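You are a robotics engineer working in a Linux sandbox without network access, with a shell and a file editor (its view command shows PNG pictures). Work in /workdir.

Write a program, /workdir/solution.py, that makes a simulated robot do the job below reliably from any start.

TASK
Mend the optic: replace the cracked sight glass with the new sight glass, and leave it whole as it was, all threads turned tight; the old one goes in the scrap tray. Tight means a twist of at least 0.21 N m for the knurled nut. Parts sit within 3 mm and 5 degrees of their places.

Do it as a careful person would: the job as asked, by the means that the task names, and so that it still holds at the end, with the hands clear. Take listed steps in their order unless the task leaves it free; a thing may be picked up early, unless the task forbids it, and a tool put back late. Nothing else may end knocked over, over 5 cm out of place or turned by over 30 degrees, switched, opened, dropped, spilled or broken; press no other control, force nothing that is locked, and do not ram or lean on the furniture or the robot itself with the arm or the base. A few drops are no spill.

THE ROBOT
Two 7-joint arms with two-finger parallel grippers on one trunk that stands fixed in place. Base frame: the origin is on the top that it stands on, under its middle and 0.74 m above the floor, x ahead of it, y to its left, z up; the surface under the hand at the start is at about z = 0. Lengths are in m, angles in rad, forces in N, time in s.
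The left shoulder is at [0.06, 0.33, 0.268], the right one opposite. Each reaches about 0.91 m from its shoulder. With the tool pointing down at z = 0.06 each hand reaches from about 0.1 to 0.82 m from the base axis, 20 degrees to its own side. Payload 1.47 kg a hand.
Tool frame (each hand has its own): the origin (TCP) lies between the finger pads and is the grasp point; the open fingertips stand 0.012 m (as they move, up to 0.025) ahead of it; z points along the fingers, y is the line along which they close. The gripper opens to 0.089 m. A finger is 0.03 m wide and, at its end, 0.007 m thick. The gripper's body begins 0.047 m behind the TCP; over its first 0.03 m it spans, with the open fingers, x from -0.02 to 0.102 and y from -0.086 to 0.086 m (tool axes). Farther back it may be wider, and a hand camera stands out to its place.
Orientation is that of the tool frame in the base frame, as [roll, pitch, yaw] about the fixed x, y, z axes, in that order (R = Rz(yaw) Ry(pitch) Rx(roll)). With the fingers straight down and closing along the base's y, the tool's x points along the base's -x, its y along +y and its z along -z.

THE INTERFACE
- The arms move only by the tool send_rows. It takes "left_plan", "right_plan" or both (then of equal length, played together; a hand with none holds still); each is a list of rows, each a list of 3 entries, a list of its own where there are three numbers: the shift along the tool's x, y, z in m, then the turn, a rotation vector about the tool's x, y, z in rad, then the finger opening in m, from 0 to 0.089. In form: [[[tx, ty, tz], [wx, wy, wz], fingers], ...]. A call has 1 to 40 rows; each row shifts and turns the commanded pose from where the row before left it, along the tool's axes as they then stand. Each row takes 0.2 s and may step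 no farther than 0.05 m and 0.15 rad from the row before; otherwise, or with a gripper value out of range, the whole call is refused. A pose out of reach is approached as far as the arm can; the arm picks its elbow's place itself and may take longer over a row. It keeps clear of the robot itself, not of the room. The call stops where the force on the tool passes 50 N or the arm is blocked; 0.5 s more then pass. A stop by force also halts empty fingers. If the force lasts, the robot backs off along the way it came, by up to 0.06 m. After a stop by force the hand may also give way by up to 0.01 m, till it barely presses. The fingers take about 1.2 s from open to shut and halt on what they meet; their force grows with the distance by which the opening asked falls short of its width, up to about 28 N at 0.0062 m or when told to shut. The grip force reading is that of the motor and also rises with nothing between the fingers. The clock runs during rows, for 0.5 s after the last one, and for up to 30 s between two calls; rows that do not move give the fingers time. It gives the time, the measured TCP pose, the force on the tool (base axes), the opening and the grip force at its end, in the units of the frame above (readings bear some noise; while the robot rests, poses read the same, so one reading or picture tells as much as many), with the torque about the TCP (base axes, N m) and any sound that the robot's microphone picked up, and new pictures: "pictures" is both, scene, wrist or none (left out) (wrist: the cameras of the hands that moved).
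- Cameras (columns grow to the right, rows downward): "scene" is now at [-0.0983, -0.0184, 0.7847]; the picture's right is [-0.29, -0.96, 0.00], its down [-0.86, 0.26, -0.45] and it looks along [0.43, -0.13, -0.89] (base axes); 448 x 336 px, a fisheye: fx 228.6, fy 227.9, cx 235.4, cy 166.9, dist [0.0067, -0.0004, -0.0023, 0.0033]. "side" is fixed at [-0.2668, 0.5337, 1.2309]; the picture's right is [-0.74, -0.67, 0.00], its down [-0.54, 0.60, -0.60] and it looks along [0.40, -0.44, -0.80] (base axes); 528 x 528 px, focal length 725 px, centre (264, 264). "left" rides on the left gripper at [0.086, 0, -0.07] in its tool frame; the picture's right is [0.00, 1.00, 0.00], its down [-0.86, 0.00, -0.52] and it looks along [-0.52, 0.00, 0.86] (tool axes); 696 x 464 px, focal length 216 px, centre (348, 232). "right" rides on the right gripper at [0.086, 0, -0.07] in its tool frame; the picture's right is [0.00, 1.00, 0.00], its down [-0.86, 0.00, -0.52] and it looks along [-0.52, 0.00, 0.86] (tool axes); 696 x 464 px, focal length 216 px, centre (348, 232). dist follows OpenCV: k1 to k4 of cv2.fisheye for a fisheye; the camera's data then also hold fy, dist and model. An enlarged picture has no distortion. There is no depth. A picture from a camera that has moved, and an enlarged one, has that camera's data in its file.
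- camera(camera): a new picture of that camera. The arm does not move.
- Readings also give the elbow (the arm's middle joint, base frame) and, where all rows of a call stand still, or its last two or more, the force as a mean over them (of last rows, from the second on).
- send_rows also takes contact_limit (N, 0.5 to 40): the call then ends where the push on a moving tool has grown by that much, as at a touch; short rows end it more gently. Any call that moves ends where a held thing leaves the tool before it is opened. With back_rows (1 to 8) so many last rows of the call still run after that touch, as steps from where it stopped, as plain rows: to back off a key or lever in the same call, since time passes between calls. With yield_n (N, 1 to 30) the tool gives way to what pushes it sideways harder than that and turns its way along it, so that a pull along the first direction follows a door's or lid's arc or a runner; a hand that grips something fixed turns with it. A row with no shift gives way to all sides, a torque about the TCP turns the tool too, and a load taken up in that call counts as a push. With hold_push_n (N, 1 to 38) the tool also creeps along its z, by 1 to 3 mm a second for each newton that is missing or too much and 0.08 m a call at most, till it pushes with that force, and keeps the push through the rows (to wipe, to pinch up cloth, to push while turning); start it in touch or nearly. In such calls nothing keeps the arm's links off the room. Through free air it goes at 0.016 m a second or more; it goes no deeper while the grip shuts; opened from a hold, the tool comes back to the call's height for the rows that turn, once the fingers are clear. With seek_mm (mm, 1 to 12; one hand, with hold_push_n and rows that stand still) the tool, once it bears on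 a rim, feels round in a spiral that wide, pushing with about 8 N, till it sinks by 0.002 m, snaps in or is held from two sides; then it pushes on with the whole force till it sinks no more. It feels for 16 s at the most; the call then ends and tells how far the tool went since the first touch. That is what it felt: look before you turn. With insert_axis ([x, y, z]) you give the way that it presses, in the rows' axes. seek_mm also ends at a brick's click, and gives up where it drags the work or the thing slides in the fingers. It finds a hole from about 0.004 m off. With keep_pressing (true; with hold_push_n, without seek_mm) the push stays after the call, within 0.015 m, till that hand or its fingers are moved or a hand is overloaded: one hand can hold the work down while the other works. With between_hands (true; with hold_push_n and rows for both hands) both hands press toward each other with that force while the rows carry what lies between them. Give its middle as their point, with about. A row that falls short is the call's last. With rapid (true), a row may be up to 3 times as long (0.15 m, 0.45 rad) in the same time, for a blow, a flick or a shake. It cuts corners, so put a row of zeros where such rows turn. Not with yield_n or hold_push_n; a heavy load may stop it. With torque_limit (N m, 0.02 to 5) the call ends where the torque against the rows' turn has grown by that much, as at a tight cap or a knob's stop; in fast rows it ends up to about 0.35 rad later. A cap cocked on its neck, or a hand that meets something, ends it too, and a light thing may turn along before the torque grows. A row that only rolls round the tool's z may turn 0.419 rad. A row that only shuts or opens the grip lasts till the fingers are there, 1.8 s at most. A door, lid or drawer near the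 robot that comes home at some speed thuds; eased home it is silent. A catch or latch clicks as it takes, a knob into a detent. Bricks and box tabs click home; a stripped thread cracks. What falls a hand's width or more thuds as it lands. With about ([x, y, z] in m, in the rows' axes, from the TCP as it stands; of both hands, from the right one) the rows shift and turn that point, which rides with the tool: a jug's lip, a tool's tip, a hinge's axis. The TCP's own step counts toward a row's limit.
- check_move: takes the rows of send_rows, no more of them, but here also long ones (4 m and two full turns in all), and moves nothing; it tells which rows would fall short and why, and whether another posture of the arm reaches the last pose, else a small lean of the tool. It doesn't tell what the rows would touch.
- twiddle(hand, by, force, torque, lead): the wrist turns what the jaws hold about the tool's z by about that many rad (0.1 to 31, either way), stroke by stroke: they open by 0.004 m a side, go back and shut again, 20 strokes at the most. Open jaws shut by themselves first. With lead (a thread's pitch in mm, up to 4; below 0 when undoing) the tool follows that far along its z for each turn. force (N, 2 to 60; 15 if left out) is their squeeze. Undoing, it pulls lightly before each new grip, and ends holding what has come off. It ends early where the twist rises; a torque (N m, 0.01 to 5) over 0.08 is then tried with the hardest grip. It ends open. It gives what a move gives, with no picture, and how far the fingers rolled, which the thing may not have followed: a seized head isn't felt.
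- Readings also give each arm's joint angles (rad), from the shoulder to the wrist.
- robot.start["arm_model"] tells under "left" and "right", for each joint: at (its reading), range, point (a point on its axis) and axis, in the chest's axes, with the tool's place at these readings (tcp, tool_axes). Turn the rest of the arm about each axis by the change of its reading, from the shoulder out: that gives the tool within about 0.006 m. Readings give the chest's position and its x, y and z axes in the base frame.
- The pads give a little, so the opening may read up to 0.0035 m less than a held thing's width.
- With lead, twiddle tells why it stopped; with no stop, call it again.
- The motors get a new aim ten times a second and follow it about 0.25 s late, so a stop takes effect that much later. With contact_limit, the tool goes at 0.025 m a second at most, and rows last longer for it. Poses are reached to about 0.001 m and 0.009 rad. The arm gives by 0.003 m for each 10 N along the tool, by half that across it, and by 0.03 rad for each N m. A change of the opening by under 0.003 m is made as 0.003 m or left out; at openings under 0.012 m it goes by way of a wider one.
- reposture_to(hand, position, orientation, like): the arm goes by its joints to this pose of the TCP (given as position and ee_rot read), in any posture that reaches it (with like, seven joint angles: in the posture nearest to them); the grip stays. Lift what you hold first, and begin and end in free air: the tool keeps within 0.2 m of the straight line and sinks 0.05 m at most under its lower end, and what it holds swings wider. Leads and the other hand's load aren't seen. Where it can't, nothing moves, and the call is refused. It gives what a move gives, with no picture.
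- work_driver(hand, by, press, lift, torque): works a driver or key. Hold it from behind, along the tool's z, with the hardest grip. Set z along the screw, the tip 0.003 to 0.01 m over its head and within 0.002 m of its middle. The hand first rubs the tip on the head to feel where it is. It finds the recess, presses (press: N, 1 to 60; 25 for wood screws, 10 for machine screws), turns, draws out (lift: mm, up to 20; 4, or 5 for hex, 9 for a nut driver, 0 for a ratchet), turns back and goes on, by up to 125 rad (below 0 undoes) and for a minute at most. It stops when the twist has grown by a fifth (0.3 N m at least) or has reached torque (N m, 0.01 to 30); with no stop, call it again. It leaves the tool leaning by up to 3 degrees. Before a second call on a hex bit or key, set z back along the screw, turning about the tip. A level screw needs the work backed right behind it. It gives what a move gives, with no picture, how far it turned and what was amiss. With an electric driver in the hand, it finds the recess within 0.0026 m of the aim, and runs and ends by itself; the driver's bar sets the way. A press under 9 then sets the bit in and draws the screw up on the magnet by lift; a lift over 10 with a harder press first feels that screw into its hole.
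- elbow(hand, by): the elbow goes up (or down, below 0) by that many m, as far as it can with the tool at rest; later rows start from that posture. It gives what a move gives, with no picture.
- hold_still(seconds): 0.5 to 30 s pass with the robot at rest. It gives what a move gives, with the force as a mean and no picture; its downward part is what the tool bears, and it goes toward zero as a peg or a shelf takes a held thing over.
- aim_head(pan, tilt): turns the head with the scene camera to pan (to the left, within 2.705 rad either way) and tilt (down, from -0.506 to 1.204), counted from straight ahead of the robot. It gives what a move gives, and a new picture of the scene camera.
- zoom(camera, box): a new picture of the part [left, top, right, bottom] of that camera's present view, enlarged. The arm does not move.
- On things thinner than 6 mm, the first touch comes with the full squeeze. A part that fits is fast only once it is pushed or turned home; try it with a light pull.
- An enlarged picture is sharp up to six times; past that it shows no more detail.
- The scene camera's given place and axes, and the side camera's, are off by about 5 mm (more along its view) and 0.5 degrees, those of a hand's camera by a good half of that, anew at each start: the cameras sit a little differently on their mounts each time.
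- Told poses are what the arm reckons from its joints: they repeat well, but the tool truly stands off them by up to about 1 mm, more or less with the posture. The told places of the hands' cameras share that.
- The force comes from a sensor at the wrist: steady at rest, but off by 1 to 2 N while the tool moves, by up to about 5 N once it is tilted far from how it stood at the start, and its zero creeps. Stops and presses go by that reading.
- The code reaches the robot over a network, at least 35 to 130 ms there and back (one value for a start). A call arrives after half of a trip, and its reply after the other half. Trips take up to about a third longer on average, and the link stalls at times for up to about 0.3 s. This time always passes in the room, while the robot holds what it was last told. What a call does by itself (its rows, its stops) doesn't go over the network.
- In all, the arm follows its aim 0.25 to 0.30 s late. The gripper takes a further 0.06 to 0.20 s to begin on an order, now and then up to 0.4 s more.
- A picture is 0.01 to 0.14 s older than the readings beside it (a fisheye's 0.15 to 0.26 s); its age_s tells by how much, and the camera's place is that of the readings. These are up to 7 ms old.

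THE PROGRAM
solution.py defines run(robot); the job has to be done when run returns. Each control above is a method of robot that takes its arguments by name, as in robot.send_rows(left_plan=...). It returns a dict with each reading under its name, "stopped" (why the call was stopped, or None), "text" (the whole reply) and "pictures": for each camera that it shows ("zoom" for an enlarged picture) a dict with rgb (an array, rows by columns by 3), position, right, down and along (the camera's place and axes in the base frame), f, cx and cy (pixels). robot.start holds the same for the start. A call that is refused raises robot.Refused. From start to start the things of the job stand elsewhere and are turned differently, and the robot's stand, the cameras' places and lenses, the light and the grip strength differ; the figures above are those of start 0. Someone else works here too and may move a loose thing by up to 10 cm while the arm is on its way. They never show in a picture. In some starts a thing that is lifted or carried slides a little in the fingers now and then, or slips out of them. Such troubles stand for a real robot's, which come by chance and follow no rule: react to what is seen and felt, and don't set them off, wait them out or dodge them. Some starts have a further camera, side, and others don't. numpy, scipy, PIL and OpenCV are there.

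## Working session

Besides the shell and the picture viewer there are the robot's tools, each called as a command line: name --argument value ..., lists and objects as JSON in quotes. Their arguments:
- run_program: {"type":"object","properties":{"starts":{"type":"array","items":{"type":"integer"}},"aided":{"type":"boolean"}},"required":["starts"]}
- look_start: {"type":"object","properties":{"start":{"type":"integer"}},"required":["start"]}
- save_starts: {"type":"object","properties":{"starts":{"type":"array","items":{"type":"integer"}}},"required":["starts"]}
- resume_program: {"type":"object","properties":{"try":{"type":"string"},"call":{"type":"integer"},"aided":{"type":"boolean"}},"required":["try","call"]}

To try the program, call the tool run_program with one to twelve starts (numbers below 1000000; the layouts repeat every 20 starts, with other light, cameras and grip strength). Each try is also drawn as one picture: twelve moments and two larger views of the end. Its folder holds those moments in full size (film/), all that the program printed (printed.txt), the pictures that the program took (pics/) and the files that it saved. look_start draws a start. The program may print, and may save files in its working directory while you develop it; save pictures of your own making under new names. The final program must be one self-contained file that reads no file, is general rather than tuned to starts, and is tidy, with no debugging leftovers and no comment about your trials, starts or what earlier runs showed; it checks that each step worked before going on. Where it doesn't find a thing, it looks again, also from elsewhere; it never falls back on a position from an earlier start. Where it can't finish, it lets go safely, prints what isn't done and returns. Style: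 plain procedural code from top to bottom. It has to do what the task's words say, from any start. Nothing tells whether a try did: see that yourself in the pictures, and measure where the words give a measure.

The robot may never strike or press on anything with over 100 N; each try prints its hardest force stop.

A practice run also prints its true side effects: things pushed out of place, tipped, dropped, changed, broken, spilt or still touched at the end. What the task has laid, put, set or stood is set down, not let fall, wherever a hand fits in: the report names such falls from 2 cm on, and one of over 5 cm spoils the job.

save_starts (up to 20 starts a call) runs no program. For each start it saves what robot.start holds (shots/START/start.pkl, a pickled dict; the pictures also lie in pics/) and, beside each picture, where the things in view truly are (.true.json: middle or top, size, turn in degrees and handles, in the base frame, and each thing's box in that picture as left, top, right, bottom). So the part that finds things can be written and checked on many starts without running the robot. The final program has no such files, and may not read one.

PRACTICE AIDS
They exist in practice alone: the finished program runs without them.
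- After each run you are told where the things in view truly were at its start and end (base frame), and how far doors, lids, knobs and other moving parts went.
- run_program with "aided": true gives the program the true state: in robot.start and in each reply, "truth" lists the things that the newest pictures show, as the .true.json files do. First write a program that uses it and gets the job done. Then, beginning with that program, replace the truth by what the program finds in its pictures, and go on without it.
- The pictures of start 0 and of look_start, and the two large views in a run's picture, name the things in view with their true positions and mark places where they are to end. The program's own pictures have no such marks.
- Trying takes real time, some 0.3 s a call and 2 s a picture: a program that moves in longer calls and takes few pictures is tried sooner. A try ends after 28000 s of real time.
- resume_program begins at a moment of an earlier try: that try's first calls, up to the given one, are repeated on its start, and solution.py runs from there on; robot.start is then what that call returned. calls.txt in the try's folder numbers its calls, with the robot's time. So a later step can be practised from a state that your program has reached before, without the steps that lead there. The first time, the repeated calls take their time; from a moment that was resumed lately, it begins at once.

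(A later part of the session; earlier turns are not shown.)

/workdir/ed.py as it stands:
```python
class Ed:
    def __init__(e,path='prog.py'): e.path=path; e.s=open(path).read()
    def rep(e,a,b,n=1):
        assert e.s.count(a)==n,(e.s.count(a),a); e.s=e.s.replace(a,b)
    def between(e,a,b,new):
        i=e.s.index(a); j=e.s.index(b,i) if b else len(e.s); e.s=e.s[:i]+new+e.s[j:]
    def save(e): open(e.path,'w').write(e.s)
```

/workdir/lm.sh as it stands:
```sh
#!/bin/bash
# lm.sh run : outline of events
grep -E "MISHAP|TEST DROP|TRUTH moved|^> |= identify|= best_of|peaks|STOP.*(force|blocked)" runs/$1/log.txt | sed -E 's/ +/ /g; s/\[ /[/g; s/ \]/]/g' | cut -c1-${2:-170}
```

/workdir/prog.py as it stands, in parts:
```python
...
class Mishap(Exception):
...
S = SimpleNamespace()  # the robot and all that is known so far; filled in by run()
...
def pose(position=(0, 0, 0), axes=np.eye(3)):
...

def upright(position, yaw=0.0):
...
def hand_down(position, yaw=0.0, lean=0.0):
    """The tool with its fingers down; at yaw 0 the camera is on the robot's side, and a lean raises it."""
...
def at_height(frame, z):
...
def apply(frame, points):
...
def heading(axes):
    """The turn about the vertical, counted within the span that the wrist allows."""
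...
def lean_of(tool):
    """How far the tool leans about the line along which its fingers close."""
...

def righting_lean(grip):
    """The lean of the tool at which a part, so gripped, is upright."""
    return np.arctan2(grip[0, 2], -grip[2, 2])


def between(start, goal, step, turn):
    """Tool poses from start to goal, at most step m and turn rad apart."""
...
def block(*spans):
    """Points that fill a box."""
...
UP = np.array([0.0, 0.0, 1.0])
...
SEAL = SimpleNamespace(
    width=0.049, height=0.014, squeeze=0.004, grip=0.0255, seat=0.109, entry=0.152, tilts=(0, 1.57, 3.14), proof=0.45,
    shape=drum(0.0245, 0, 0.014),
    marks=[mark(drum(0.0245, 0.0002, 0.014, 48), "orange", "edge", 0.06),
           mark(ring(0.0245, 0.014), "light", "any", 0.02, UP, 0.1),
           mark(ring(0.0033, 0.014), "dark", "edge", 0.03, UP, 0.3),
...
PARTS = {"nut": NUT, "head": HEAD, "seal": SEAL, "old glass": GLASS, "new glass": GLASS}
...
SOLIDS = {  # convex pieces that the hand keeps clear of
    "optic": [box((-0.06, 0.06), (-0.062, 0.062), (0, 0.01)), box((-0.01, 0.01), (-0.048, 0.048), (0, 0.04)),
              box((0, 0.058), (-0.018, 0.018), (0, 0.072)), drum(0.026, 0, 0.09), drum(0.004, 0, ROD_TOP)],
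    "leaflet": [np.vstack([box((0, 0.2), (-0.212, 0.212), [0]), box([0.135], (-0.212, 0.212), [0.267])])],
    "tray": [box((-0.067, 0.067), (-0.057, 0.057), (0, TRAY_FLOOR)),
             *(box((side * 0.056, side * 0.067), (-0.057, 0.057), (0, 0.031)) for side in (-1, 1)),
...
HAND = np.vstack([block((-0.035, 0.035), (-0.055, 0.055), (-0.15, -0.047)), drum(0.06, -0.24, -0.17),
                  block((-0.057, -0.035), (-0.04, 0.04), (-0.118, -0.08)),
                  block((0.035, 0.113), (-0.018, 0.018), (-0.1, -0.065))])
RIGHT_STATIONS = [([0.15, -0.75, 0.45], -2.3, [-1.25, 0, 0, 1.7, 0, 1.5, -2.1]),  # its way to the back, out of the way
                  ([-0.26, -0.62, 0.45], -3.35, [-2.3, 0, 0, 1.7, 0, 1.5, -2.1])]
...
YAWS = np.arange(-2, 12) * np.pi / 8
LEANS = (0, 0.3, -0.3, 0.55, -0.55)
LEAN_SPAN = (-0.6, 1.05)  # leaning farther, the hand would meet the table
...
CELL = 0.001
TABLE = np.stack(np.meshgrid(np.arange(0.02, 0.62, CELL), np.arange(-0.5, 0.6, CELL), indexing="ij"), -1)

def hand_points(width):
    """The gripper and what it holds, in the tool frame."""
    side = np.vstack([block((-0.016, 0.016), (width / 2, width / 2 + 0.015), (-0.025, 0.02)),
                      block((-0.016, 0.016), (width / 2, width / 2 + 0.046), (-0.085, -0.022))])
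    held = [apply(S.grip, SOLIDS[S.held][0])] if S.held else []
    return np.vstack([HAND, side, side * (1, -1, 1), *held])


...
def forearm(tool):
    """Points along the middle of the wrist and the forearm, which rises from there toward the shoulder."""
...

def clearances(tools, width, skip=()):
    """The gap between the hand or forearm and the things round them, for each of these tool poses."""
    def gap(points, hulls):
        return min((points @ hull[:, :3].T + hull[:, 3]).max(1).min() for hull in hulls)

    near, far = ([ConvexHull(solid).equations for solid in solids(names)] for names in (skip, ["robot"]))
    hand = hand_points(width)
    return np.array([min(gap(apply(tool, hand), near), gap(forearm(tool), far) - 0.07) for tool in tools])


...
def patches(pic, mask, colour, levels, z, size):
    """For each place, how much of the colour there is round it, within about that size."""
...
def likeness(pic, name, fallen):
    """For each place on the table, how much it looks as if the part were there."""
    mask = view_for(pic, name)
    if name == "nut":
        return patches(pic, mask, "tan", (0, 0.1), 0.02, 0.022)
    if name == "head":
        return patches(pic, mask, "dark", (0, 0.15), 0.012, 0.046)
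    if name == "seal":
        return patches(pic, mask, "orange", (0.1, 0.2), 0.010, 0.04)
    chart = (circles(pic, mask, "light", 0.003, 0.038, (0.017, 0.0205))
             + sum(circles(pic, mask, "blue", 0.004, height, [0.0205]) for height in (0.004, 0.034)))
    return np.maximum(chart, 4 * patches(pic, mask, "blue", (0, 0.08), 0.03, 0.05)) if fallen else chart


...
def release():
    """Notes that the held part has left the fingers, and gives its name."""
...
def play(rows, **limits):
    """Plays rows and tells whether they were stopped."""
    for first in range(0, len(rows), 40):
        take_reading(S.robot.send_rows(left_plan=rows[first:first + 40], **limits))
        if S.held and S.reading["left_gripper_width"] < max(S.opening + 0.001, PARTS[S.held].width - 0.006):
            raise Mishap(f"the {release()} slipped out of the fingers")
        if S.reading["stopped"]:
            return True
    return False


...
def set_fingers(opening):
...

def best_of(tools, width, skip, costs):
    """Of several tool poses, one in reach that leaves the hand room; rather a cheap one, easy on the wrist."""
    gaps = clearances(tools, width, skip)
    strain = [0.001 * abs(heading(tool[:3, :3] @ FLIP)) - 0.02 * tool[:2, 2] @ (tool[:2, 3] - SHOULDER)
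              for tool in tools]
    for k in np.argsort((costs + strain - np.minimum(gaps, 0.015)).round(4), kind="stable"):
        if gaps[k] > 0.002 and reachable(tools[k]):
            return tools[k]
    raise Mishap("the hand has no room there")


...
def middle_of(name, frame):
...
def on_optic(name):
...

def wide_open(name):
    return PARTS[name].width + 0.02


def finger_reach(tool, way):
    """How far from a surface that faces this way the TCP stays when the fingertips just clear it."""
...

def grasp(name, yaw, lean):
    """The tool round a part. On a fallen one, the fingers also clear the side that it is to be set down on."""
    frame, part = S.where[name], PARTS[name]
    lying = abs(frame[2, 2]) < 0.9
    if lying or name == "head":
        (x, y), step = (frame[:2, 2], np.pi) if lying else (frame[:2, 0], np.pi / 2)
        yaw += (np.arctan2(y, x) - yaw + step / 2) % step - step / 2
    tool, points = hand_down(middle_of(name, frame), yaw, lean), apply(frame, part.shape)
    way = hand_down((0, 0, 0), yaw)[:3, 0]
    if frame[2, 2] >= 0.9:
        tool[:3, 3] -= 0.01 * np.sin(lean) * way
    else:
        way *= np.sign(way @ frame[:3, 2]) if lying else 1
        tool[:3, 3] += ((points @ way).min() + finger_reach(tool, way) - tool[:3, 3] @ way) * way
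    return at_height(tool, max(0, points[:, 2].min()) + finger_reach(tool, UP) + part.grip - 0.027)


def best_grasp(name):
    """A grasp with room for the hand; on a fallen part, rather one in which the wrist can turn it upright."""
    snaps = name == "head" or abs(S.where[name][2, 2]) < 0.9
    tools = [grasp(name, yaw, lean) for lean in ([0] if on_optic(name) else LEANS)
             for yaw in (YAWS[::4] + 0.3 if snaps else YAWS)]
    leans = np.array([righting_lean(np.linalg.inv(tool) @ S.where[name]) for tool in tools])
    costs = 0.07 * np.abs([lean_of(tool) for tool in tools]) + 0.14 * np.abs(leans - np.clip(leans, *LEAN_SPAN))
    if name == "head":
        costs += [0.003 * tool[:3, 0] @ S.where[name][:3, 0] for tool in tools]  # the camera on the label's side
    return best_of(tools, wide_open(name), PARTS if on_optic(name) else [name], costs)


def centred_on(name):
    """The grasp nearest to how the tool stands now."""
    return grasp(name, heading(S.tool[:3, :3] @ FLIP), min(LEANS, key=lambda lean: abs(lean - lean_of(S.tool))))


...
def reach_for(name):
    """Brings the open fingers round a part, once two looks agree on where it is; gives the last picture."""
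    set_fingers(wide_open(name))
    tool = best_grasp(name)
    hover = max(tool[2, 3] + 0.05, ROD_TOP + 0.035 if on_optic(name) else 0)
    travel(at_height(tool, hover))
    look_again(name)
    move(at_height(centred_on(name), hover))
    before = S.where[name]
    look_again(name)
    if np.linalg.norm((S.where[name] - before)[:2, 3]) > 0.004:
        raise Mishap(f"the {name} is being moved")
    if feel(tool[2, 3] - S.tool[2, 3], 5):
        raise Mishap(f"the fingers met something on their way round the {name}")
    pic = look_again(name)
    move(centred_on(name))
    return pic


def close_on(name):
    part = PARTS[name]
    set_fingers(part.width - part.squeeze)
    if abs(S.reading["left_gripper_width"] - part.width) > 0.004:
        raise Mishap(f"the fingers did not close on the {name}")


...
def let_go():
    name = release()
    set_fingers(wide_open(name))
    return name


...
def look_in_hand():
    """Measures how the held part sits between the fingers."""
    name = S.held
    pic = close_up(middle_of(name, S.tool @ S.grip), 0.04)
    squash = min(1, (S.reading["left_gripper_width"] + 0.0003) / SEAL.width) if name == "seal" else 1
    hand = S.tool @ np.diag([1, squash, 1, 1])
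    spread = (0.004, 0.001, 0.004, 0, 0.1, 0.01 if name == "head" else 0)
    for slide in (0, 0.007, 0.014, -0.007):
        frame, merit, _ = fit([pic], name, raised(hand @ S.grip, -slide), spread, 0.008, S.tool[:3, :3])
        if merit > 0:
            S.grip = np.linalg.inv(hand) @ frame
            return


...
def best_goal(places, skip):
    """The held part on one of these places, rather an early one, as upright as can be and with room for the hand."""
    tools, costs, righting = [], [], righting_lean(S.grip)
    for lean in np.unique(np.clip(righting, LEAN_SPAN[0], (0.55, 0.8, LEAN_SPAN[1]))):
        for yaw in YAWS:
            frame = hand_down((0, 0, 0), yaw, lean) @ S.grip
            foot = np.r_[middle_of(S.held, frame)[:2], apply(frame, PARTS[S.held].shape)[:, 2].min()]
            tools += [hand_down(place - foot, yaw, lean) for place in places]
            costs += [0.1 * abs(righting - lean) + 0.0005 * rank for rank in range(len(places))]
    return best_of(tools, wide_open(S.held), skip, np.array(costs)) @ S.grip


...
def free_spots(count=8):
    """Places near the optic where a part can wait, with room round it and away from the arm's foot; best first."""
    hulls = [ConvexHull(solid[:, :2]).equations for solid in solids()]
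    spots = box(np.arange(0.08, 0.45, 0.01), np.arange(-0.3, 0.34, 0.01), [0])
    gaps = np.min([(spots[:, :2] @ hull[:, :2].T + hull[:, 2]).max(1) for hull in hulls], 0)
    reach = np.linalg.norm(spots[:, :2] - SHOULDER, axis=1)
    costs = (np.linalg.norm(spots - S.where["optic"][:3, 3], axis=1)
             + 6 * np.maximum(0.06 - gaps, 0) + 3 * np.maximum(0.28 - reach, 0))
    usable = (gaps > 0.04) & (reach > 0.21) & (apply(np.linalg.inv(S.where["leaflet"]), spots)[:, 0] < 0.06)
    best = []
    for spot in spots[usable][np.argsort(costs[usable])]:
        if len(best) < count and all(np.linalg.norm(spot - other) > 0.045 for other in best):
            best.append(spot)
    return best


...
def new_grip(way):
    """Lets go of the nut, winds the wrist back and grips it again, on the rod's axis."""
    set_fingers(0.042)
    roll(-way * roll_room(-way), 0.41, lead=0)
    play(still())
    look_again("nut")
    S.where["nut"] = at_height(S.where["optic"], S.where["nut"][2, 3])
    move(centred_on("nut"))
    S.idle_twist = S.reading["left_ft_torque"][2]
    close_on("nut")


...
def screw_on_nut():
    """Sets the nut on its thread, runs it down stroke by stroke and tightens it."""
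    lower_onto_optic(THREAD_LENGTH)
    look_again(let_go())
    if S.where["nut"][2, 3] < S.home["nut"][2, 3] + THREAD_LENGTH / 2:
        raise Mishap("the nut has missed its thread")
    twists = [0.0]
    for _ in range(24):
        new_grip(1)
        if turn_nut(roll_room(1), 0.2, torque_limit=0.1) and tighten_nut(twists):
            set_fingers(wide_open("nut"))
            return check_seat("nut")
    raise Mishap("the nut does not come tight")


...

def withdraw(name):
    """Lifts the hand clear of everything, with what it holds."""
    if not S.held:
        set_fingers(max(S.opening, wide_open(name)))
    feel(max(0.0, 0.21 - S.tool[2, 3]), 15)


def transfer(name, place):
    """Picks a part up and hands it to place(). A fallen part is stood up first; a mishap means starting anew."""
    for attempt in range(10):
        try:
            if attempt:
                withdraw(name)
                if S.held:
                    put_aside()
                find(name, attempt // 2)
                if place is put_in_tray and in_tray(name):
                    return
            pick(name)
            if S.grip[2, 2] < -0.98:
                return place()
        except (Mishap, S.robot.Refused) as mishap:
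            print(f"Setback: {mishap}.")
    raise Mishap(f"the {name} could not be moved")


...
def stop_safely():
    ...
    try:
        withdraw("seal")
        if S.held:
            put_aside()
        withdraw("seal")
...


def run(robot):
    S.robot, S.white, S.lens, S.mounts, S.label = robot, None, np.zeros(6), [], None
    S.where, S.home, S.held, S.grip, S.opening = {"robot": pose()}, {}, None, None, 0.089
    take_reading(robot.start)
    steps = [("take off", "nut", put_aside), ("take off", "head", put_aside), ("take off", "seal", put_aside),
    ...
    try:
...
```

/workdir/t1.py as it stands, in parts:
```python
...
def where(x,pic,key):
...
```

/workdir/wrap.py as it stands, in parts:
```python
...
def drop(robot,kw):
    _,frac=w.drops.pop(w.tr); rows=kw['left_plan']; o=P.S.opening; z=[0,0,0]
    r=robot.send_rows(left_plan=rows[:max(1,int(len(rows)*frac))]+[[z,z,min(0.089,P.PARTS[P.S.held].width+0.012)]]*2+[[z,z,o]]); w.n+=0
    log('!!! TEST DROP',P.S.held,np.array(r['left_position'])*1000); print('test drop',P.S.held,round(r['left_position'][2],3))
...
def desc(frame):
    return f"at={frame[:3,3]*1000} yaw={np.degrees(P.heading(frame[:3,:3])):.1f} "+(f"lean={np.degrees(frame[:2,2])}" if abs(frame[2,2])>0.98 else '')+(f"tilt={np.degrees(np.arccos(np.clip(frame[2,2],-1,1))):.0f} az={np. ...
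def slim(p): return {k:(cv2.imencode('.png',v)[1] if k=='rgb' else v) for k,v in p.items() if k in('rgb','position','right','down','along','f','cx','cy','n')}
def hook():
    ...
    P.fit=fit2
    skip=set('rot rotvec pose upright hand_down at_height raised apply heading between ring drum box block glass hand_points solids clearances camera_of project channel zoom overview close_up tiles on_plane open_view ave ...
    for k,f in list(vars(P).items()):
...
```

```bash
cd /workdir && for r in runs/01[5-9]* runs/02[0-9]*; do grep -B6 "MISHAP.*slipped out" $r/log.txt 2>/dev/null | awk -v r=$r '/TEST DROP/{t=1} /^  #/{a=b; b=$0} /MISHAP/{ if(!t){print r; print a; print b; print $0}; t=0}' | sed -E 's/ +/ /g' | cut -c1-250; done
```

```text
runs/017_start79
 #150 t=204 send1 p=[ 205.3 70.2 134.4] yaw=0.01 lean=[ 0.1 -0.4] F=[0.0, 0.3, 0.7] Tz=0.01 w=48.8 g=9.9 e=10 
 #151 t=206 send15 {'contact_limit': 15} p=[ 205.2 70.4 155.3] yaw=0.01 lean=[ 0.1 -0.5] F=[0.3, 0.7, 0.3] Tz=0.0 w=45.2 g=0.1 e=11 STOP stopped in row 6 (left hand): the held thing left the tool; the commanded pose is now the measured one 
!!! MISHAP in lift_off the seal slipped out of the fingers
runs/021_start81
 #175 t=220 send5 p=[169.6 -9.9 67.2] yaw=-0.00 lean=[-0.1 0.2] F=[-0.2, 0.4, -0.4] Tz=0.01 w=42.0 g=27.7 e=-9 
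 #177 t=221 send2 p=[171. -10.5 61.6] yaw=-0.00 lean=[-0.1 0.3] F=[0.1, 0.1, 0.4] Tz=0.01 w=29.9 g=0.0 e=-6 STOP stopped in row 2 (left hand): the held thing left the tool; the commanded pose is now the measured one 
!!! MISHAP in set_down the head slipped out of the fingers
runs/021_start86

 #76 t=93 send2 p=[ 303.5 170.1 189.4] yaw=2.91 lean=[-0.4 0.5] F=[0.6, 0.4, -0.2] Tz=-0.01 w=21.2 g=10.6 e=-46 ['heard: pop', 'stops so far: 1, the hardest at 50 N']
!!! MISHAP in set_down the nut slipped out of the fingers
runs/021_start86
 #76 t=93 send2 p=[ 303.5 170.1 189.4] yaw=2.91 lean=[-0.4 0.5] F=[0.6, 0.4, -0.2] Tz=-0.01 w=21.2 g=10.6 e=-46 ['heard: pop', 'stops so far: 1, the hardest at 50 N']
 #105 t=126 send2 p=[ 306.2 169.5 201.7] yaw=2.90 lean=[ 0.1 -0.1] F=[1.4, 0.1, 0.5] Tz=-0.01 w=22.1 g=11.0 e=-41 ['stops so far: 1, the hardest at 50 N']
!!! MISHAP in set_down the nut slipped out of the fingers
runs/021_start89
 #333 t=461 send6 p=[ 190.1 -110.3 194.4] yaw=0.01 lean=[-0.2 0.3] F=[-0.9, 0.1, -0.2] Tz=-0.01 w=26.0 g=1.3 e=1 ['heard: thud']
 #334 t=462 send10 p=[ 190.7 -103.6 194. ] yaw=0.01 lean=[-0.2 0.3] F=[-0.9, 0.2, 0.0] Tz=0.0 w=18.0 g=0.2 e=-2 STOP stopped in row 1 (left hand): the held thing left the tool; the commanded pose is now the measured one 
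!!! MISHAP in lower_onto_optic the nut slipped out of the fingers
runs/021_start93

 #152 t=206 send22 p=[ 272.4 24.8 193.9] yaw=1.80 lean=[ 0.1 0.3] F=[-0.2, 0.0, 0.1] Tz=0.0 w=18.3 g=0.2 e=-30 STOP stopped in row 9 (left hand): the held thing left the tool; the commanded pose is now the measured one ['heard: thud']
!!! MISHAP in set_down the nut slipped out of the fingers
runs/023_start80
 #384 t=715 send1 p=[ 167.4 74.2 32.8] yaw=-0.39 lean=[ 27.5 -11.5] F=[-1.7, -0.1, 5.9] Tz=0.03 w=26.2 g=27.6 e=26 
 #385 t=717 send4 {'contact_limit': 15} p=[ 168. 75.5 46.1] yaw=-0.39 lean=[ 27.4 -11.2] F=[0.6, -0.6, -0.8] Tz=0.03 w=21.8 g=14.6 e=41 
!!! MISHAP in lift_off the nut slipped out of the fingers
runs/028_start82
 #216 t=303 send5 p=[ 310.9 -109.3 132. ] yaw=0.00 lean=[ 0.3 -0. ] F=[-0.4, 0.0, -0.1] Tz=-0.01 w=44.4 g=0.1 e=20 ['heard: thud']
 #244 t=357 send16 p=[407.6 -79.9 207.1] yaw=3.54 lean=[ 44.8 18.3] F=[-1.5, 2.3, 1.4] Tz=-0.35 w=44.4 g=0.0 e=-60 STOP stopped in row 15 (left hand): the held thing left the tool; the commanded pose is now the measured one ['heard: thud']
!!! MISHAP in set_down the seal slipped out of the fingers
runs/028_start86
 #231 t=298 send5 p=[429.8 -28.7 72.3] yaw=-0.01 lean=[-0.3 0.2] F=[0.3, 0.7, -0.4] Tz=0.0 w=54.5 g=0.0 e=-3 STOP stopped in row 5 (left hand): the held thing left the tool; the commanded pose is now the measured one ['heard: thud']
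 #233 t=299 send2 p=[429.7 -30.2 65.3] yaw=0.00 lean=[-0.2 0.2] F=[0.3, 0.4, 0.4] Tz=0.0 w=44.9 g=0.1 e=-3 
!!! MISHAP in set_down the seal slipped out of the fingers
```

```bash
cd /workdir && n=$(grep -n "did not get where" runs/028_start85/log.txt | head -1 | cut -d: -f1); sed -n "$((n-22)),$((n+28))p" runs/028_start85/log.txt | sed -E 's/ +/ /g' | cut -c1-300; for r in runs/028*; do echo $r $(grep -c "leant\|blocked" $r/log.txt); done
```

```text
 #215 t=292 send2 p=[259.4 -97.8 80. ] yaw=-0.39 lean=[ 27.8 -11.8] F=[0.6, -2.5, -1.7] Tz=0.17 w=69.2 g=0.0 e=15 
 fit#216 seal at=[262.6 -99.5 14.2] yaw=102.0 lean=[ 0.1 0.1]tilt=180 az=55 d=[ 0.1 -0. 0.2] merit=99 err=[ 0.6 0.5 0.2] (tilt 180 yaw 157.0) 
 #217 t=295 send13 {'contact_limit': 5} p=[258.5 -97.8 29.3] yaw=-0.39 lean=[ 27.8 -11.8] F=[0.4, -2.4, -1.4] Tz=0.17 w=69.2 g=0.0 e=30 
 fit#218 seal at=[262.7 -99.7 14.1] yaw=70.3 lean=[ 0.1 0.1]tilt=180 az=39 d=[ 0.1 -0.2 -0.1] merit=89 err=[ 0.7 0.3 0.1] (tilt 180 yaw 157.0) 
 #219 t=296 send2 p=[259.7 -98.3 29.3] yaw=-0.39 lean=[ 27.7 -11.4] F=[0.6, -2.5, -1.6] Tz=0.18 w=69.2 g=0.0 e=30 
>>> close_on seal
 #220 t=298 send1 p=[259.6 -98.4 29.6] yaw=-0.39 lean=[ 27.7 -11.4] F=[0.5, -2.6, -1.5] Tz=0.18 w=47.9 g=9.9 e=29 
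>>> lift_off
 #221 t=300 send4 {'contact_limit': 15} p=[259.9 -97.8 44.9] yaw=-0.39 lean=[ 27.7 -11.4] F=[0.3, -2.3, -2.4] Tz=0.16 w=47.9 g=9.5 e=26 
>> withdraw seal
 #222 t=308 send40 {'contact_limit': 15} p=[260.7 -98.7 204.5] yaw=-0.39 lean=[ 27.6 -11.5] F=[0.5, -2.5, -2.3] Tz=0.17 w=47.9 g=10.3 e=-24 
 #223 t=309 send2 {'contact_limit': 15} p=[260.2 -98.4 213.1] yaw=-0.39 lean=[ 27.6 -11.3] F=[0.8, -2.5, -1.8] Tz=0.16 w=47.9 g=10.1 e=-26 
>> put_aside
>>> free_spots
>>> best_goal 
>>>> best_of 0.069 
 #224 check: left hand would fall short: row 4, 5 (row 4: joint 2, 4 at its end (1 is at the shoulder); short by 0.043 m and 0.297 rad; another posture of the arm reaches th
 #225 check: left hand would fall short: row 4, 5, 6 (row 4: joint 4 at its end (1 is at the shoulder); short by 0.105 m and 0.698 rad; another posture of the arm reaches th
 = best_of at=[ 311.3 340.8 27.2] yaw=112.5 tilt=120 az=-68 
 = best_goal at=[ 317.3 326.5 24.3] yaw=83.0 tilt=88 az=-68 
>>> set_down 
 #227 t=314 send24 p=[ 293.7 167.8 213.8] yaw=1.03 lean=[ 22.3 -34.5] F=[0.7, -2.9, -1.4] Tz=0.1 w=47.9 g=9.8 e=164 ['left hand out of reach, approached as far as the arm can: row 15 (row 15: joint 2, 4 at its end (1 is at the shoulder); short by 0.019 m and 0.122 rad)']
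!!! MISHAP in set_down the arm did not get where it was sent
>> withdraw seal
 #228 t=315 send1 {'contact_limit': 15} p=[ 293.8 168. 213.8] yaw=1.03 lean=[ 22.3 -34.5] F=[0.7, -2.8, -1.5] Tz=0.09 w=47.9 g=10.3 e=164 
>> put_aside
>>> free_spots
>>> best_goal 
>>>> best_of 0.069 
 #229 check: left hand would fall short: row 2 (row 2: joint 2, 4 at its end (1 is at the shoulder); short by 0.039 m and 0.384 rad; another posture of the arm reaches the l
 #230 check: left hand would fall short: row 2, 3, 4 (row 2: joint 2, 4 at its end (1 is at the shoulder); short by 0.08 m and 0.611 rad; another posture of the arm reaches 
 = best_of at=[ 311.3 340.8 27.2] yaw=112.5 tilt=120 az=-68 
 = best_goal at=[ 317.3 326.5 24.3] yaw=83.0 tilt=88 az=-68 
>>> set_down 
 #232 t=316 elbo0 p=[ 293.8 168. 213.8] yaw=1.03 lean=[ 22.3 -34.5] F=[0.6, -2.9, -1.5] Tz=0.1 w=47.9 g=9.9 e=164 ['left hand out of reach, approached as far as the arm can: row 1']
 #233 t=319 send10 p=[ 309.9 341.1 212.8] yaw=1.97 lean=[ 19.2 -45.8] F=[1.2, -3.6, -1.6] Tz=0.02 w=47.9 g=10.2 e=177 
 #234 t=321 elbo0 p=[ 310.2 341.3 213.2] yaw=1.97 lean=[ 19.2 -45.9] F=[1.1, -3.7, -1.3] Tz=0.03 w=47.9 g=10.0 e=-15 
 #235 t=323 send6 p=[ 310.6 340.2 71.7] yaw=1.97 lean=[ 19.2 -45.8] F=[1.2, -3.4, -1.1] Tz=0.01 w=47.9 g=10.1 e=36 
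 fit#236 seal at=[ 316.7 326.2 68.6] yaw=83.4 tilt=88 az=-67 d=[-0.2 -0.3 0. ] merit=83 err=[ 0.4 -0.3 -0.2] (tilt 88 yaw 146.0) 
 #237 t=324 send2 p=[ 312.1 340.9 67.6] yaw=1.96 lean=[ 18.6 -46. ] F=[1.2, -3.2, -1.2] Tz=-0.01 w=47.9 g=9.5 e=37 
 #238 t=326 send8 {'contact_limit': 4} p=[ 311.6 340.3 38. ] yaw=1.96 lean=[ 18.6 -46.1] F=[0.9, -3.5, -0.9] Tz=0.04 w=47.9 g=9.8 e=41 
 #239 t=329 send14 {'contact_limit': 3} p=[ 311.5 340.3 26.9] yaw=1.96 lean=[ 18.6 -46. ] F=[1.3, -3.2, -0.5] Tz=-0.01 w=47.9 g=10.3 e=43 STOP stopped in row 10 (left hand): the force on the tool changed by as much as was asked; the commanded pose now lies on the row's line, as far along as the tool
>>>> let_go
 #240 t=330 send1 p=[ 311.5 340.2 26.9] yaw=1.96 lean=[ 18.6 -46. ] F=[1.2, -3.4, -0.9] Tz=0.01 w=68.3 g=0.1 e=43 
 TRUTH moved top seal [0.32, 0.319, 0.025] -> [0.314, 0.316, 0.024] yaw 132.0 -158.0 tilt 90
 #241 t=331 send3 p=[ 311.5 340.1 76.7] yaw=1.96 lean=[ 18.5 -46. ] F=[0.9, -3.4, -1.0] Tz=0.05 w=68.3 g=0.2 e=36 
>> find seal 1
 #242 t=337 send22 p=[ 329.9 150. 419.7] yaw=0.00 lean=[ 0. -0.3] F=[-0.6, -0.2, -0.1] Tz=0.0 w=68.3 g=0.0 e=-46 
>>> take_station left 0.0 
 #243 t=340 send10 p=[ 329.7 150.1 429.2] yaw=0.00 lean=[ 0. -0.3] F=[-0.6, -0.5, -0.1] Tz=0.0 w=68.3 g=0.2 e=-45 
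 #244 t=341 repo0 p=[ 329.5 149.8 420. ] yaw=0.00 lean=[ 0.2 -0.1] F=[-0.7, -0.3, 0.2] Tz=0.0 w=68.3 g=0.1 e=14 
runs/028_start80 0
runs/028_start82 0
runs/028_start84 0
runs/028_start85 0
runs/028_start86 0
runs/028_start89 0
```

```bash
cd /workdir && ./lm.sh 028_start84 165 | grep -v "contact_limit\|torque_limit" | awk '/TEST DROP/{p=1} p' | head -50; grep -h "torque_limit\|send1 p" runs/028_start84/log.txt | tail -32 | awk '{for(i=1;i<=NF;i++) if($i ~ /^Tz=/) printf "%s ", $i}'; echo; grep -h "torque_limit\|send1 p" runs/028_start86/log.txt | tail -32 | awk '{for(i=1;i<=NF;i++) if($i ~ /^Tz=/) printf "%s ", $i}'
```

```text
!!! TEST DROP head [331.3 121.7 193.3]
!!! MISHAP in set_down the head slipped out of the fingers
 peaks [((0.329, 0.106), 0.69), ((0.329, 0.131), 0.42), ((0.533, -0.437), 0.42)] max 0.6853312370795565
 = identify at=[327.3 105.2 0.] yaw=-14.7 lean=[0. 0.] err=[0.3 1.2 -0.] (tilt 0 yaw -105.0)
 = best_of at=[327.5 104.6 26.5] yaw=0.0 lean=[0. 0.]tilt=180 az=0 
 = best_of at=[340.1 89.6 26.2] yaw=-22.5 lean=[0.1 -0.]tilt=180 az=-22 
> transfer seal put_aside
 = best_of at=[305.1 220.6 134.5] yaw=0.0 lean=[0. 0.]tilt=180 az=0 
 = best_of at=[430.5 119.6 25.6] yaw=-0.0 lean=[-0. 0.]tilt=180 az=180 
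!!! TEST DROP seal [430.3 120.2 163.]
!!! MISHAP in set_down the seal slipped out of the fingers
 peaks [((0.424, 0.074), 0.79), ((0.449, 0.074), 0.41), ((0.436, 0.052), 0.39)] max 0.7899060393390805
 = identify at=[424.3 73.6 13.8] yaw=13.6 lean=[1.6 0.3]tilt=178 az=10 err=[0.5 0.7 -0.2] (tilt 180 yaw 81.0)
 = best_of at=[421.4 72.4 29.7] yaw=22.5 tilt=148 az=22 
 = best_of at=[323.8 346.6 27.7] yaw=135.0 tilt=120 az=-45 
 TRUTH moved top seal [0.339, 0.329, 0.025] -> [0.335, 0.324, 0.024] yaw -134.0 -135.0 tilt 90
 peaks [((0.34, 0.334), 0.46), ((0.325, 0.314), 0.29), ((0.355, 0.354), 0.27)] max 0.4641936448690525
 = identify at=[340.3 320.6 22.6] yaw=133.5 tilt=90 az=135 err=[0.4 1.6 -1.4] (tilt 90 yaw -135.0)
 = best_of at=[328.5 332.5 25.5] yaw=0.0 lean=[0. 0.]tilt=180 az=0 
 = best_of at=[181.3 79.3 27.1] yaw=157.5 tilt=120 az=-23 
 TRUTH moved top seal [0.181, 0.079, 0.019] -> [0.174, 0.082, 0.007] yaw 27.0 22.0 tilt 180
 peaks [((0.174, 0.083), 0.78), ((0.167, 0.059), 0.4), ((0.149, 0.083), 0.38)] max 0.7828259339875397
 = identify at=[173.6 82.4 14.1] yaw=156.6 lean=[0.5 1.8]tilt=178 az=76 err=[-0.3 0.6 0.1] (tilt 180 yaw 22.0)
 = best_of at=[170.5 83.9 29.7] yaw=-22.5 tilt=148 az=-22 
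 = best_of at=[339.8 352.4 27.5] yaw=90.0 tilt=120 az=-90 
 peaks [((0.342, 0.34), 0.79), ((0.318, 0.333), 0.42), ((0.366, 0.347), 0.39)] max 0.7882772153466686
 = identify at=[339.9 336.8 23.4] yaw=271.8 tilt=90 az=-90 err=[-0.1 1.8 -0.6] (tilt 90 yaw 180.0)
 = best_of at=[339.8 319.9 25.5] yaw=0.0 lean=[0. 0.]tilt=180 az=0 
 = best_of at=[426. 72.7 32.1] yaw=22.5 tilt=146 az=22 
 TRUTH moved top seal [0.423, 0.071, 0.024] -> [0.409, 0.065, 0.007] yaw -41.0 -23.0 tilt 0
 peaks [((0.409, 0.066), 0.83), ((0.385, 0.059), 0.46), ((0.433, 0.073), 0.44)] max 0.8276862349017128
 = identify at=[409.5 65.8 0.] yaw=-1.0 lean=[0. 0.] err=[0.5 0.8 0.] (tilt 0 yaw -23.0)
 = best_of at=[409.5 65.8 25.5] yaw=0.0 lean=[0. 0.]tilt=180 az=0 
 = best_of at=[430.6 119.4 25.4] yaw=0.0 lean=[0. 0.]tilt=180 az=0 
> transfer old glass put_in_tray
 = best_of at=[305.1 220.6 112.] yaw=0.0 lean=[0. 0.]tilt=180 az=0 
 = best_of at=[229.2 -71.1 40.4] yaw=0.0 lean=[0. 0.]tilt=180 az=0 
 = best_of at=[232.2 -71.1 40.4] yaw=0.0 lean=[0. 0.]tilt=180 az=0 
!!! TEST DROP old glass [231.7 -70.6 85.2]
!!! MISHAP in set_down the old glass slipped out of the fingers
 peaks [((0.21, -0.036), 0.72), ((0.209, -0.077), 0.37), ((0.054, 0.005), 0.33)] max 0.7154728170396517
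 = identify at=[208.4 -58.1 23.8] yaw=76.1 tilt=93 az=77 err=[3.8 -0.6 -2.] (tilt 90 yaw 167.0)
> transfer new glass put_back
 = best_of at=[215.5 198. 36.] yaw=0.0 lean=[0. 0.]tilt=180 az=0 
 = best_of at=[305.5 221. 111.7] yaw=-0.0 lean=[-0.1 0.]tilt=180 az=180 
> transfer seal put_back
 = best_of at=[430.5 119.6 25.5] yaw=0.0 lean=[0. 0.]tilt=180 az=0 
 = best_of at=[305.8 220.4 134.3] yaw=-0.0 lean=[-0.1 0.]tilt=180 az=180 
> transfer head put_back
 = best_of at=[340.8 89.6 26.5] yaw=0.0 lean=[0. 0.]tilt=180 az=0 
Tz=0.04 Tz=0.05 Tz=0.03 Tz=0.05 Tz=0.03 Tz=0.03 Tz=0.04 Tz=0.04 Tz=0.05 Tz=0.04 Tz=0.05 Tz=0.04 Tz=-0.16 Tz=-0.13 
Tz=0.04 Tz=0.03 Tz=0.03 Tz=0.04 Tz=0.03 Tz=0.03 Tz=0.03 Tz=0.03 Tz=0.02 Tz=0.01 Tz=0.02 Tz=0.03 Tz=-0.07 
```

```bash
cd /workdir && for s in 84 86; do grep -A200 "> tighten_nut" runs/028_start$s/log.txt | awk '{for(i=1;i<=NF;i++) if($i ~ /^Tz=/) printf "%s ", substr($i,4)}'; echo; done; python3 - <<'EOF'
from ed import Ed
e=Ed(); rep=e.rep; between=e.between
rep('''    side = np.vstack([block((-0.016, 0.016), (width / 2, width / 2 + 0.015), (-0.025, 0.02)),
                      block((-0.016, 0.016), (width / 2, width / 2 + 0.046), (-0.085, -0.022))])
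    held = [apply(S.grip, SOLIDS[S.held][0])] if S.held else []
    return np.vstack([HAND, side, side * (1, -1, 1), *held])
''','''    finger = FINGER + (0, width / 2, 0)
    held = [apply(S.grip, PARTS[S.held].shape)] if S.held else []
    return np.vstack([HAND, finger, finger * (1, -1, 1), *held])
''')
rep('''RIGHT_STATIONS =''','''FINGER = np.vstack([block((-0.016, 0.016), (0, 0.009), (0.005, 0.02)), block((-0.016, 0.016), (0, 0.015), (-0.02, 0)),
                    block((-0.016, 0.016), (0, 0.046), (-0.085, -0.022))])
PLAY = 0.014  # by how much the fingers open wider than a part
RIGHT_STATIONS =''')
rep('def clearances(tools, width, skip=()):','def clearances(tools, widths, skip=()):')
rep('''    hand = hand_points(width)
    return np.array([min(gap(apply(tool, hand), near), gap(forearm(tool), far) - 0.07) for tool in tools])
''','''    return np.array([min(gap(apply(tool, hand_points(width)), near), gap(forearm(tool), far) - 0.07)
                     for tool, width in zip(tools, np.broadcast_to(widths, len(tools)))])
''')
rep('def best_of(tools, width, skip, costs):','def best_of(tools, widths, skip, costs):')
rep('gaps = clearances(tools, width, skip)','gaps = clearances(tools, widths, skip)')
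rep('''        if S.held and S.reading["left_gripper_width"] < max(S.opening + 0.001, PARTS[S.held].width - 0.006):
''','''        narrow = S.reading["left_gripper_width"] < max(S.opening + 0.001, S.span - 0.006)
        if S.held and (narrow or "left the tool" in str(S.reading["stopped"])):
''')
rep('''def righting_lean(grip):
    """The lean of the tool at which a part, so gripped, is upright."""
    return np.arctan2(grip[0, 2], -grip[2, 2])
''','''def endwise(grip):
    """Whether the fingers have a part by its two ends, as they may a lying one."""
    return abs(grip[1, 2]) > 0.7


def righting_lean(grip):
    """The lean of the tool at which a part, so gripped, is upright; there is none for an endwise grip."""
    return 0.0 if endwise(grip) else np.arctan2(grip[0, 2], -grip[2, 2])
''')
rep('''def wide_open(name):
    return PARTS[name].width + 0.02
''','''def span(name, tool):
    """A part's size between the fingers."""
    return PARTS[name].height if endwise(np.linalg.inv(tool) @ S.where[name]) else PARTS[name].width
''')
between('def grasp(name','def centred_on','''def grasp(name, yaw, lean):
    """The tool round a part. On a fallen one, the fingers also clear the side that it is to be set down on."""
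    frame, part = S.where[name], PARTS[name]
    lying = abs(frame[2, 2]) < 0.9
    if lying or name == "head":
        x, y = frame[:2, 2 if lying else 0]
        yaw += (np.arctan2(y, x) - yaw + np.pi / 4) % (np.pi / 2) - np.pi / 4
    tool, points = hand_down(middle_of(name, frame), yaw, lean), apply(frame, part.shape)
    way = hand_down((0, 0, 0), yaw)[:3, 0]
    if frame[2, 2] >= 0.9 or endwise(np.linalg.inv(tool) @ frame):
        tool[:3, 3] -= 0.01 * np.sin(lean) * way
    else:
        way *= np.sign(way @ frame[:3, 2]) if lying else 1
        tool[:3, 3] += ((points @ way).min() + finger_reach(tool, way) - tool[:3, 3] @ way) * way
    return at_height(tool, max(0, points[:, 2].min()) + finger_reach(tool, UP) + part.grip - 0.027)


def grasp_cost(name, tool):
    """Low for an upright tool, with the camera on the head's label side, that can turn a fallen part upright."""
    grip = np.linalg.inv(tool) @ S.where[name]
    short = abs(righting_lean(grip) - np.clip(righting_lean(grip), *LEAN_SPAN))
    return 0.07 * abs(lean_of(tool)) + 0.14 * short + 0.2 * endwise(grip) + 0.003 * grip[0, 0] * (name == "head")


def best_grasp(name):
    square = name == "head" or abs(S.where[name][2, 2]) < 0.9
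    tools = [grasp(name, yaw, lean) for lean in ([0] if on_optic(name) else LEANS)
             for yaw in (YAWS[::4] + 0.3 if square else YAWS)]
    return best_of(tools, [span(name, tool) + PLAY for tool in tools], PARTS if on_optic(name) else [name],
                   np.array([grasp_cost(name, tool) for tool in tools]))


''')
rep('''    set_fingers(wide_open(name))
    tool = best_grasp(name)
''','''    tool = best_grasp(name)
    S.span = span(name, tool)
    set_fingers(S.span + PLAY)
''')
rep('''    part = PARTS[name]
    set_fingers(part.width - part.squeeze)
    if abs(S.reading["left_gripper_width"] - part.width) > 0.004:
''','''    set_fingers(S.span - PARTS[name].squeeze)
    if abs(S.reading["left_gripper_width"] - S.span) > 0.004:
''')
rep('''    name = release()
    set_fingers(wide_open(name))
''','''    name = release()
    set_fingers(S.span + PLAY)
''')
rep('/ SEAL.width) if name == "seal"','/ S.span) if name == "seal"')
rep('best_of(tools, wide_open(S.held), skip,','best_of(tools, S.span + PLAY, skip,')
rep('    set_fingers(0.042)\n','    set_fingers(S.span + PLAY)\n')
rep('set_fingers(wide_open("nut"))','set_fingers(S.span + PLAY)')
rep('def withdraw(name):','def withdraw():')
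rep('set_fingers(max(S.opening, wide_open(name)))','set_fingers(S.span + PLAY)')
rep('withdraw(name)','withdraw()'); rep('withdraw("seal")','withdraw()',2)
rep('''    S.where, S.home, S.held, S.grip, S.opening = {"robot": pose()}, {}, None, None, 0.089
''','''    S.where, S.home, S.held, S.grip, S.span, S.opening = {"robot": pose()}, {}, None, None, 0.07, 0.089
''')
rep('for attempt in range(10):','for attempt in range(14):')
rep('''    costs = (np.linalg.norm(spots - S.where["optic"][:3, 3], axis=1)
             + 6 * np.maximum(0.06 - gaps, 0) + 3 * np.maximum(0.28 - reach, 0))
''','''    room = 0.06 if S.grip[2, 2] < -0.8 else 0.1  # a fallen part needs more
    costs = (np.linalg.norm(spots - S.where["optic"][:3, 3], axis=1)
             + 6 * np.maximum(room - gaps, 0) + 3 * np.maximum(0.28 - reach, 0))
''')
rep('''        return patches(pic, mask, "dark", (0, 0.15), 0.012, 0.046)
''','''        return np.subtract(*(patches(pic, mask, "dark", (0, 0.15), 0.012, size) for size in (0.046, 0.15)))
''')
rep('np.arange(-0.5, 0.6, CELL)','np.arange(-0.45, 0.6, CELL)')
e.save()
w=Ed('wrap.py'); w.rep("forearm view_for'","forearm view_for endwise span grasp_cost'"); w.rep("P.PARTS[P.S.held].width+0.012","P.S.span+0.012"); w.rep("{np.degrees(P.heading(frame[:3,:3])):.1f}","{np.degrees(P.heading(frame[:3,:3]@(P.FLIP if frame[2,2]<-0.3 else np.eye(3)))):.1f}"); w.save()
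EOF
grep -n "wide_open" prog.py; python3 -c "import wrap"
```

```text
0.28 0.31 0.3 0.25 0.21 0.18 0.16 0.13 0.08 0.17 0.28 0.36 0.35 0.46 0.42 0.41 0.37 0.38 0.34 0.31 0.31 0.02 0.01 0.01 0.02 -0.01 -0.13 0.4 0.01 0.01 0.0 
0.05 0.04 0.06 0.06 0.09 0.1 0.12 0.15 0.17 0.19 0.21 0.23 0.25 0.26 0.26 0.19 0.19 0.12 0.12 0.09 0.14 0.24 0.27 0.29 0.31 0.38 0.4 0.44 0.0 -0.01 0.0 
```

```bash
cd /workdir && tail -22 runs/028_start84/log.txt | sed -E 's/ +/ /g' | cut -c1-220; ./lm.sh 028_start86 | grep -v "contact_limit" | tail -5
```

```text
 #677 t=946 send1 p=[ 305.2 219.8 167.8] yaw=-0.22 lean=[ 0.3 -0.2] F=[-1.1, 0.2, 0.9] Tz=0.37 w=29.6 g=27.9 e=90 
 #678 t=946 send1 p=[ 305.3 219.8 167.8] yaw=-0.26 lean=[ 0.3 -0.2] F=[-1.2, 0.6, 1.0] Tz=0.38 w=29.6 g=27.7 e=92 
 #679 t=947 send1 p=[ 305.3 219.8 167.8] yaw=-0.29 lean=[ 0.2 -0.2] F=[-1.1, 0.2, 0.6] Tz=0.34 w=29.6 g=27.6 e=94 
 #680 t=948 send1 p=[ 305.3 219.8 167.7] yaw=-0.33 lean=[ 0.2 -0.2] F=[-1.3, 1.0, 0.8] Tz=0.31 w=30.0 g=27.8 e=96 
 #681 t=949 send1 p=[ 305.3 219.8 167.7] yaw=-0.37 lean=[ 0.2 -0.2] F=[-1.4, 0.7, 0.7] Tz=0.31 w=30.0 g=28.2 e=97 
>>> new_grip 1
 #682 t=950 send1 p=[ 305.3 219.8 167.7] yaw=-0.38 lean=[ 0.2 -0.2] F=[-1.2, 0.9, 0.7] Tz=0.02 w=42.0 g=0.0 e=97 
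 #683 t=952 send8 p=[ 304.7 219.2 168.1] yaw=2.91 lean=[ 0.2 0.3] F=[-1.2, 0.9, 0.6] Tz=0.01 w=42.0 g=0.0 e=-41 
 #684 t=953 send1 p=[ 304.6 219.3 168.1] yaw=2.90 lean=[ 0.2 0.2] F=[-1.2, 0.9, 0.7] Tz=0.01 w=42.0 g=0.2 e=-40 
 fit#685 nut at=[ 304.9 220.7 140.5] yaw=0.0 lean=[ 0. 0.] d=[-0.7 0.7 0. ] merit=37 err=[-0.1 0.7 -0.5] (tilt 0 yaw -142.0) 
 #686 t=954 send2 p=[ 306. 219.2 167.2] yaw=2.90 lean=[-0.1 -0.3] F=[-1.4, 0.9, 0.7] Tz=0.02 w=42.0 g=0.1 e=-39 
>>>> close_on nut
 #687 t=956 send1 p=[ 306.2 220.1 167.3] yaw=2.90 lean=[-0. -0.2] F=[-0.7, 3.8, 1.1] Tz=-0.01 w=29.6 g=27.9 e=-40 
 #688 t=957 send15 {'torque_limit': 0.1} p=[ 305.9 220.1 167.2] yaw=2.90 lean=[-0. -0.2] F=[-1.8, 1.6, 0.5] Tz=-0.13 w=29.6 g=27.7 e=-39 STOP stopped in row 2 (left hand): the torque grew by the amount asked; the command
>>> tighten_nut 
 #689 t=957 send1 p=[ 306.1 220.1 167.2] yaw=2.88 lean=[-0.1 -0.2] F=[-1.0, 0.5, 0.7] Tz=0.4 w=29.6 g=27.8 e=-39 
 #690 t=959 send1 p=[ 306.1 220.1 167.1] yaw=2.87 lean=[-0.1 -0.2] F=[-1.3, 1.1, 0.6] Tz=0.01 w=49.7 g=0.1 e=-38 
>>> check_seat nut
 fit#691 nut at=[ 304.9 220.7 140.6] yaw=0.0 lean=[ 0. 0.] d=[-0.6 1. 0.1] merit=37 err=[-0.1 0.7 -0.4] (tilt 0 yaw -142.0) 
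 #692 t=960 send3 p=[ 305.7 220. 211.9] yaw=2.87 lean=[-0.1 -0.2] F=[-1.3, 1.0, 0.6] Tz=0.01 w=49.7 g=0.1 e=-41 
 #693 t=962 send5 p=[ 305.7 220. 332.5] yaw=2.87 lean=[-0.1 -0.2] F=[-1.4, 1.0, 0.8] Tz=0.0 w=49.7 g=0.1 e=-41 
END 693 961.6 cpu 46.647811902
 = best_of at=[420.7 79.6 26.5] yaw=0.0 lean=[0. 0.]tilt=180 az=0 
> transfer nut screw_on_nut
 = best_of at=[340.4 300.9 27.] yaw=0.0 lean=[0. 0.]tilt=180 az=0 
!!! TEST DROP nut [340.5 300.4 30.6]
 = best_of at=[308.2 169.2 172.9] yaw=-0.0 lean=[-0.2 0.]tilt=180 az=180 
```

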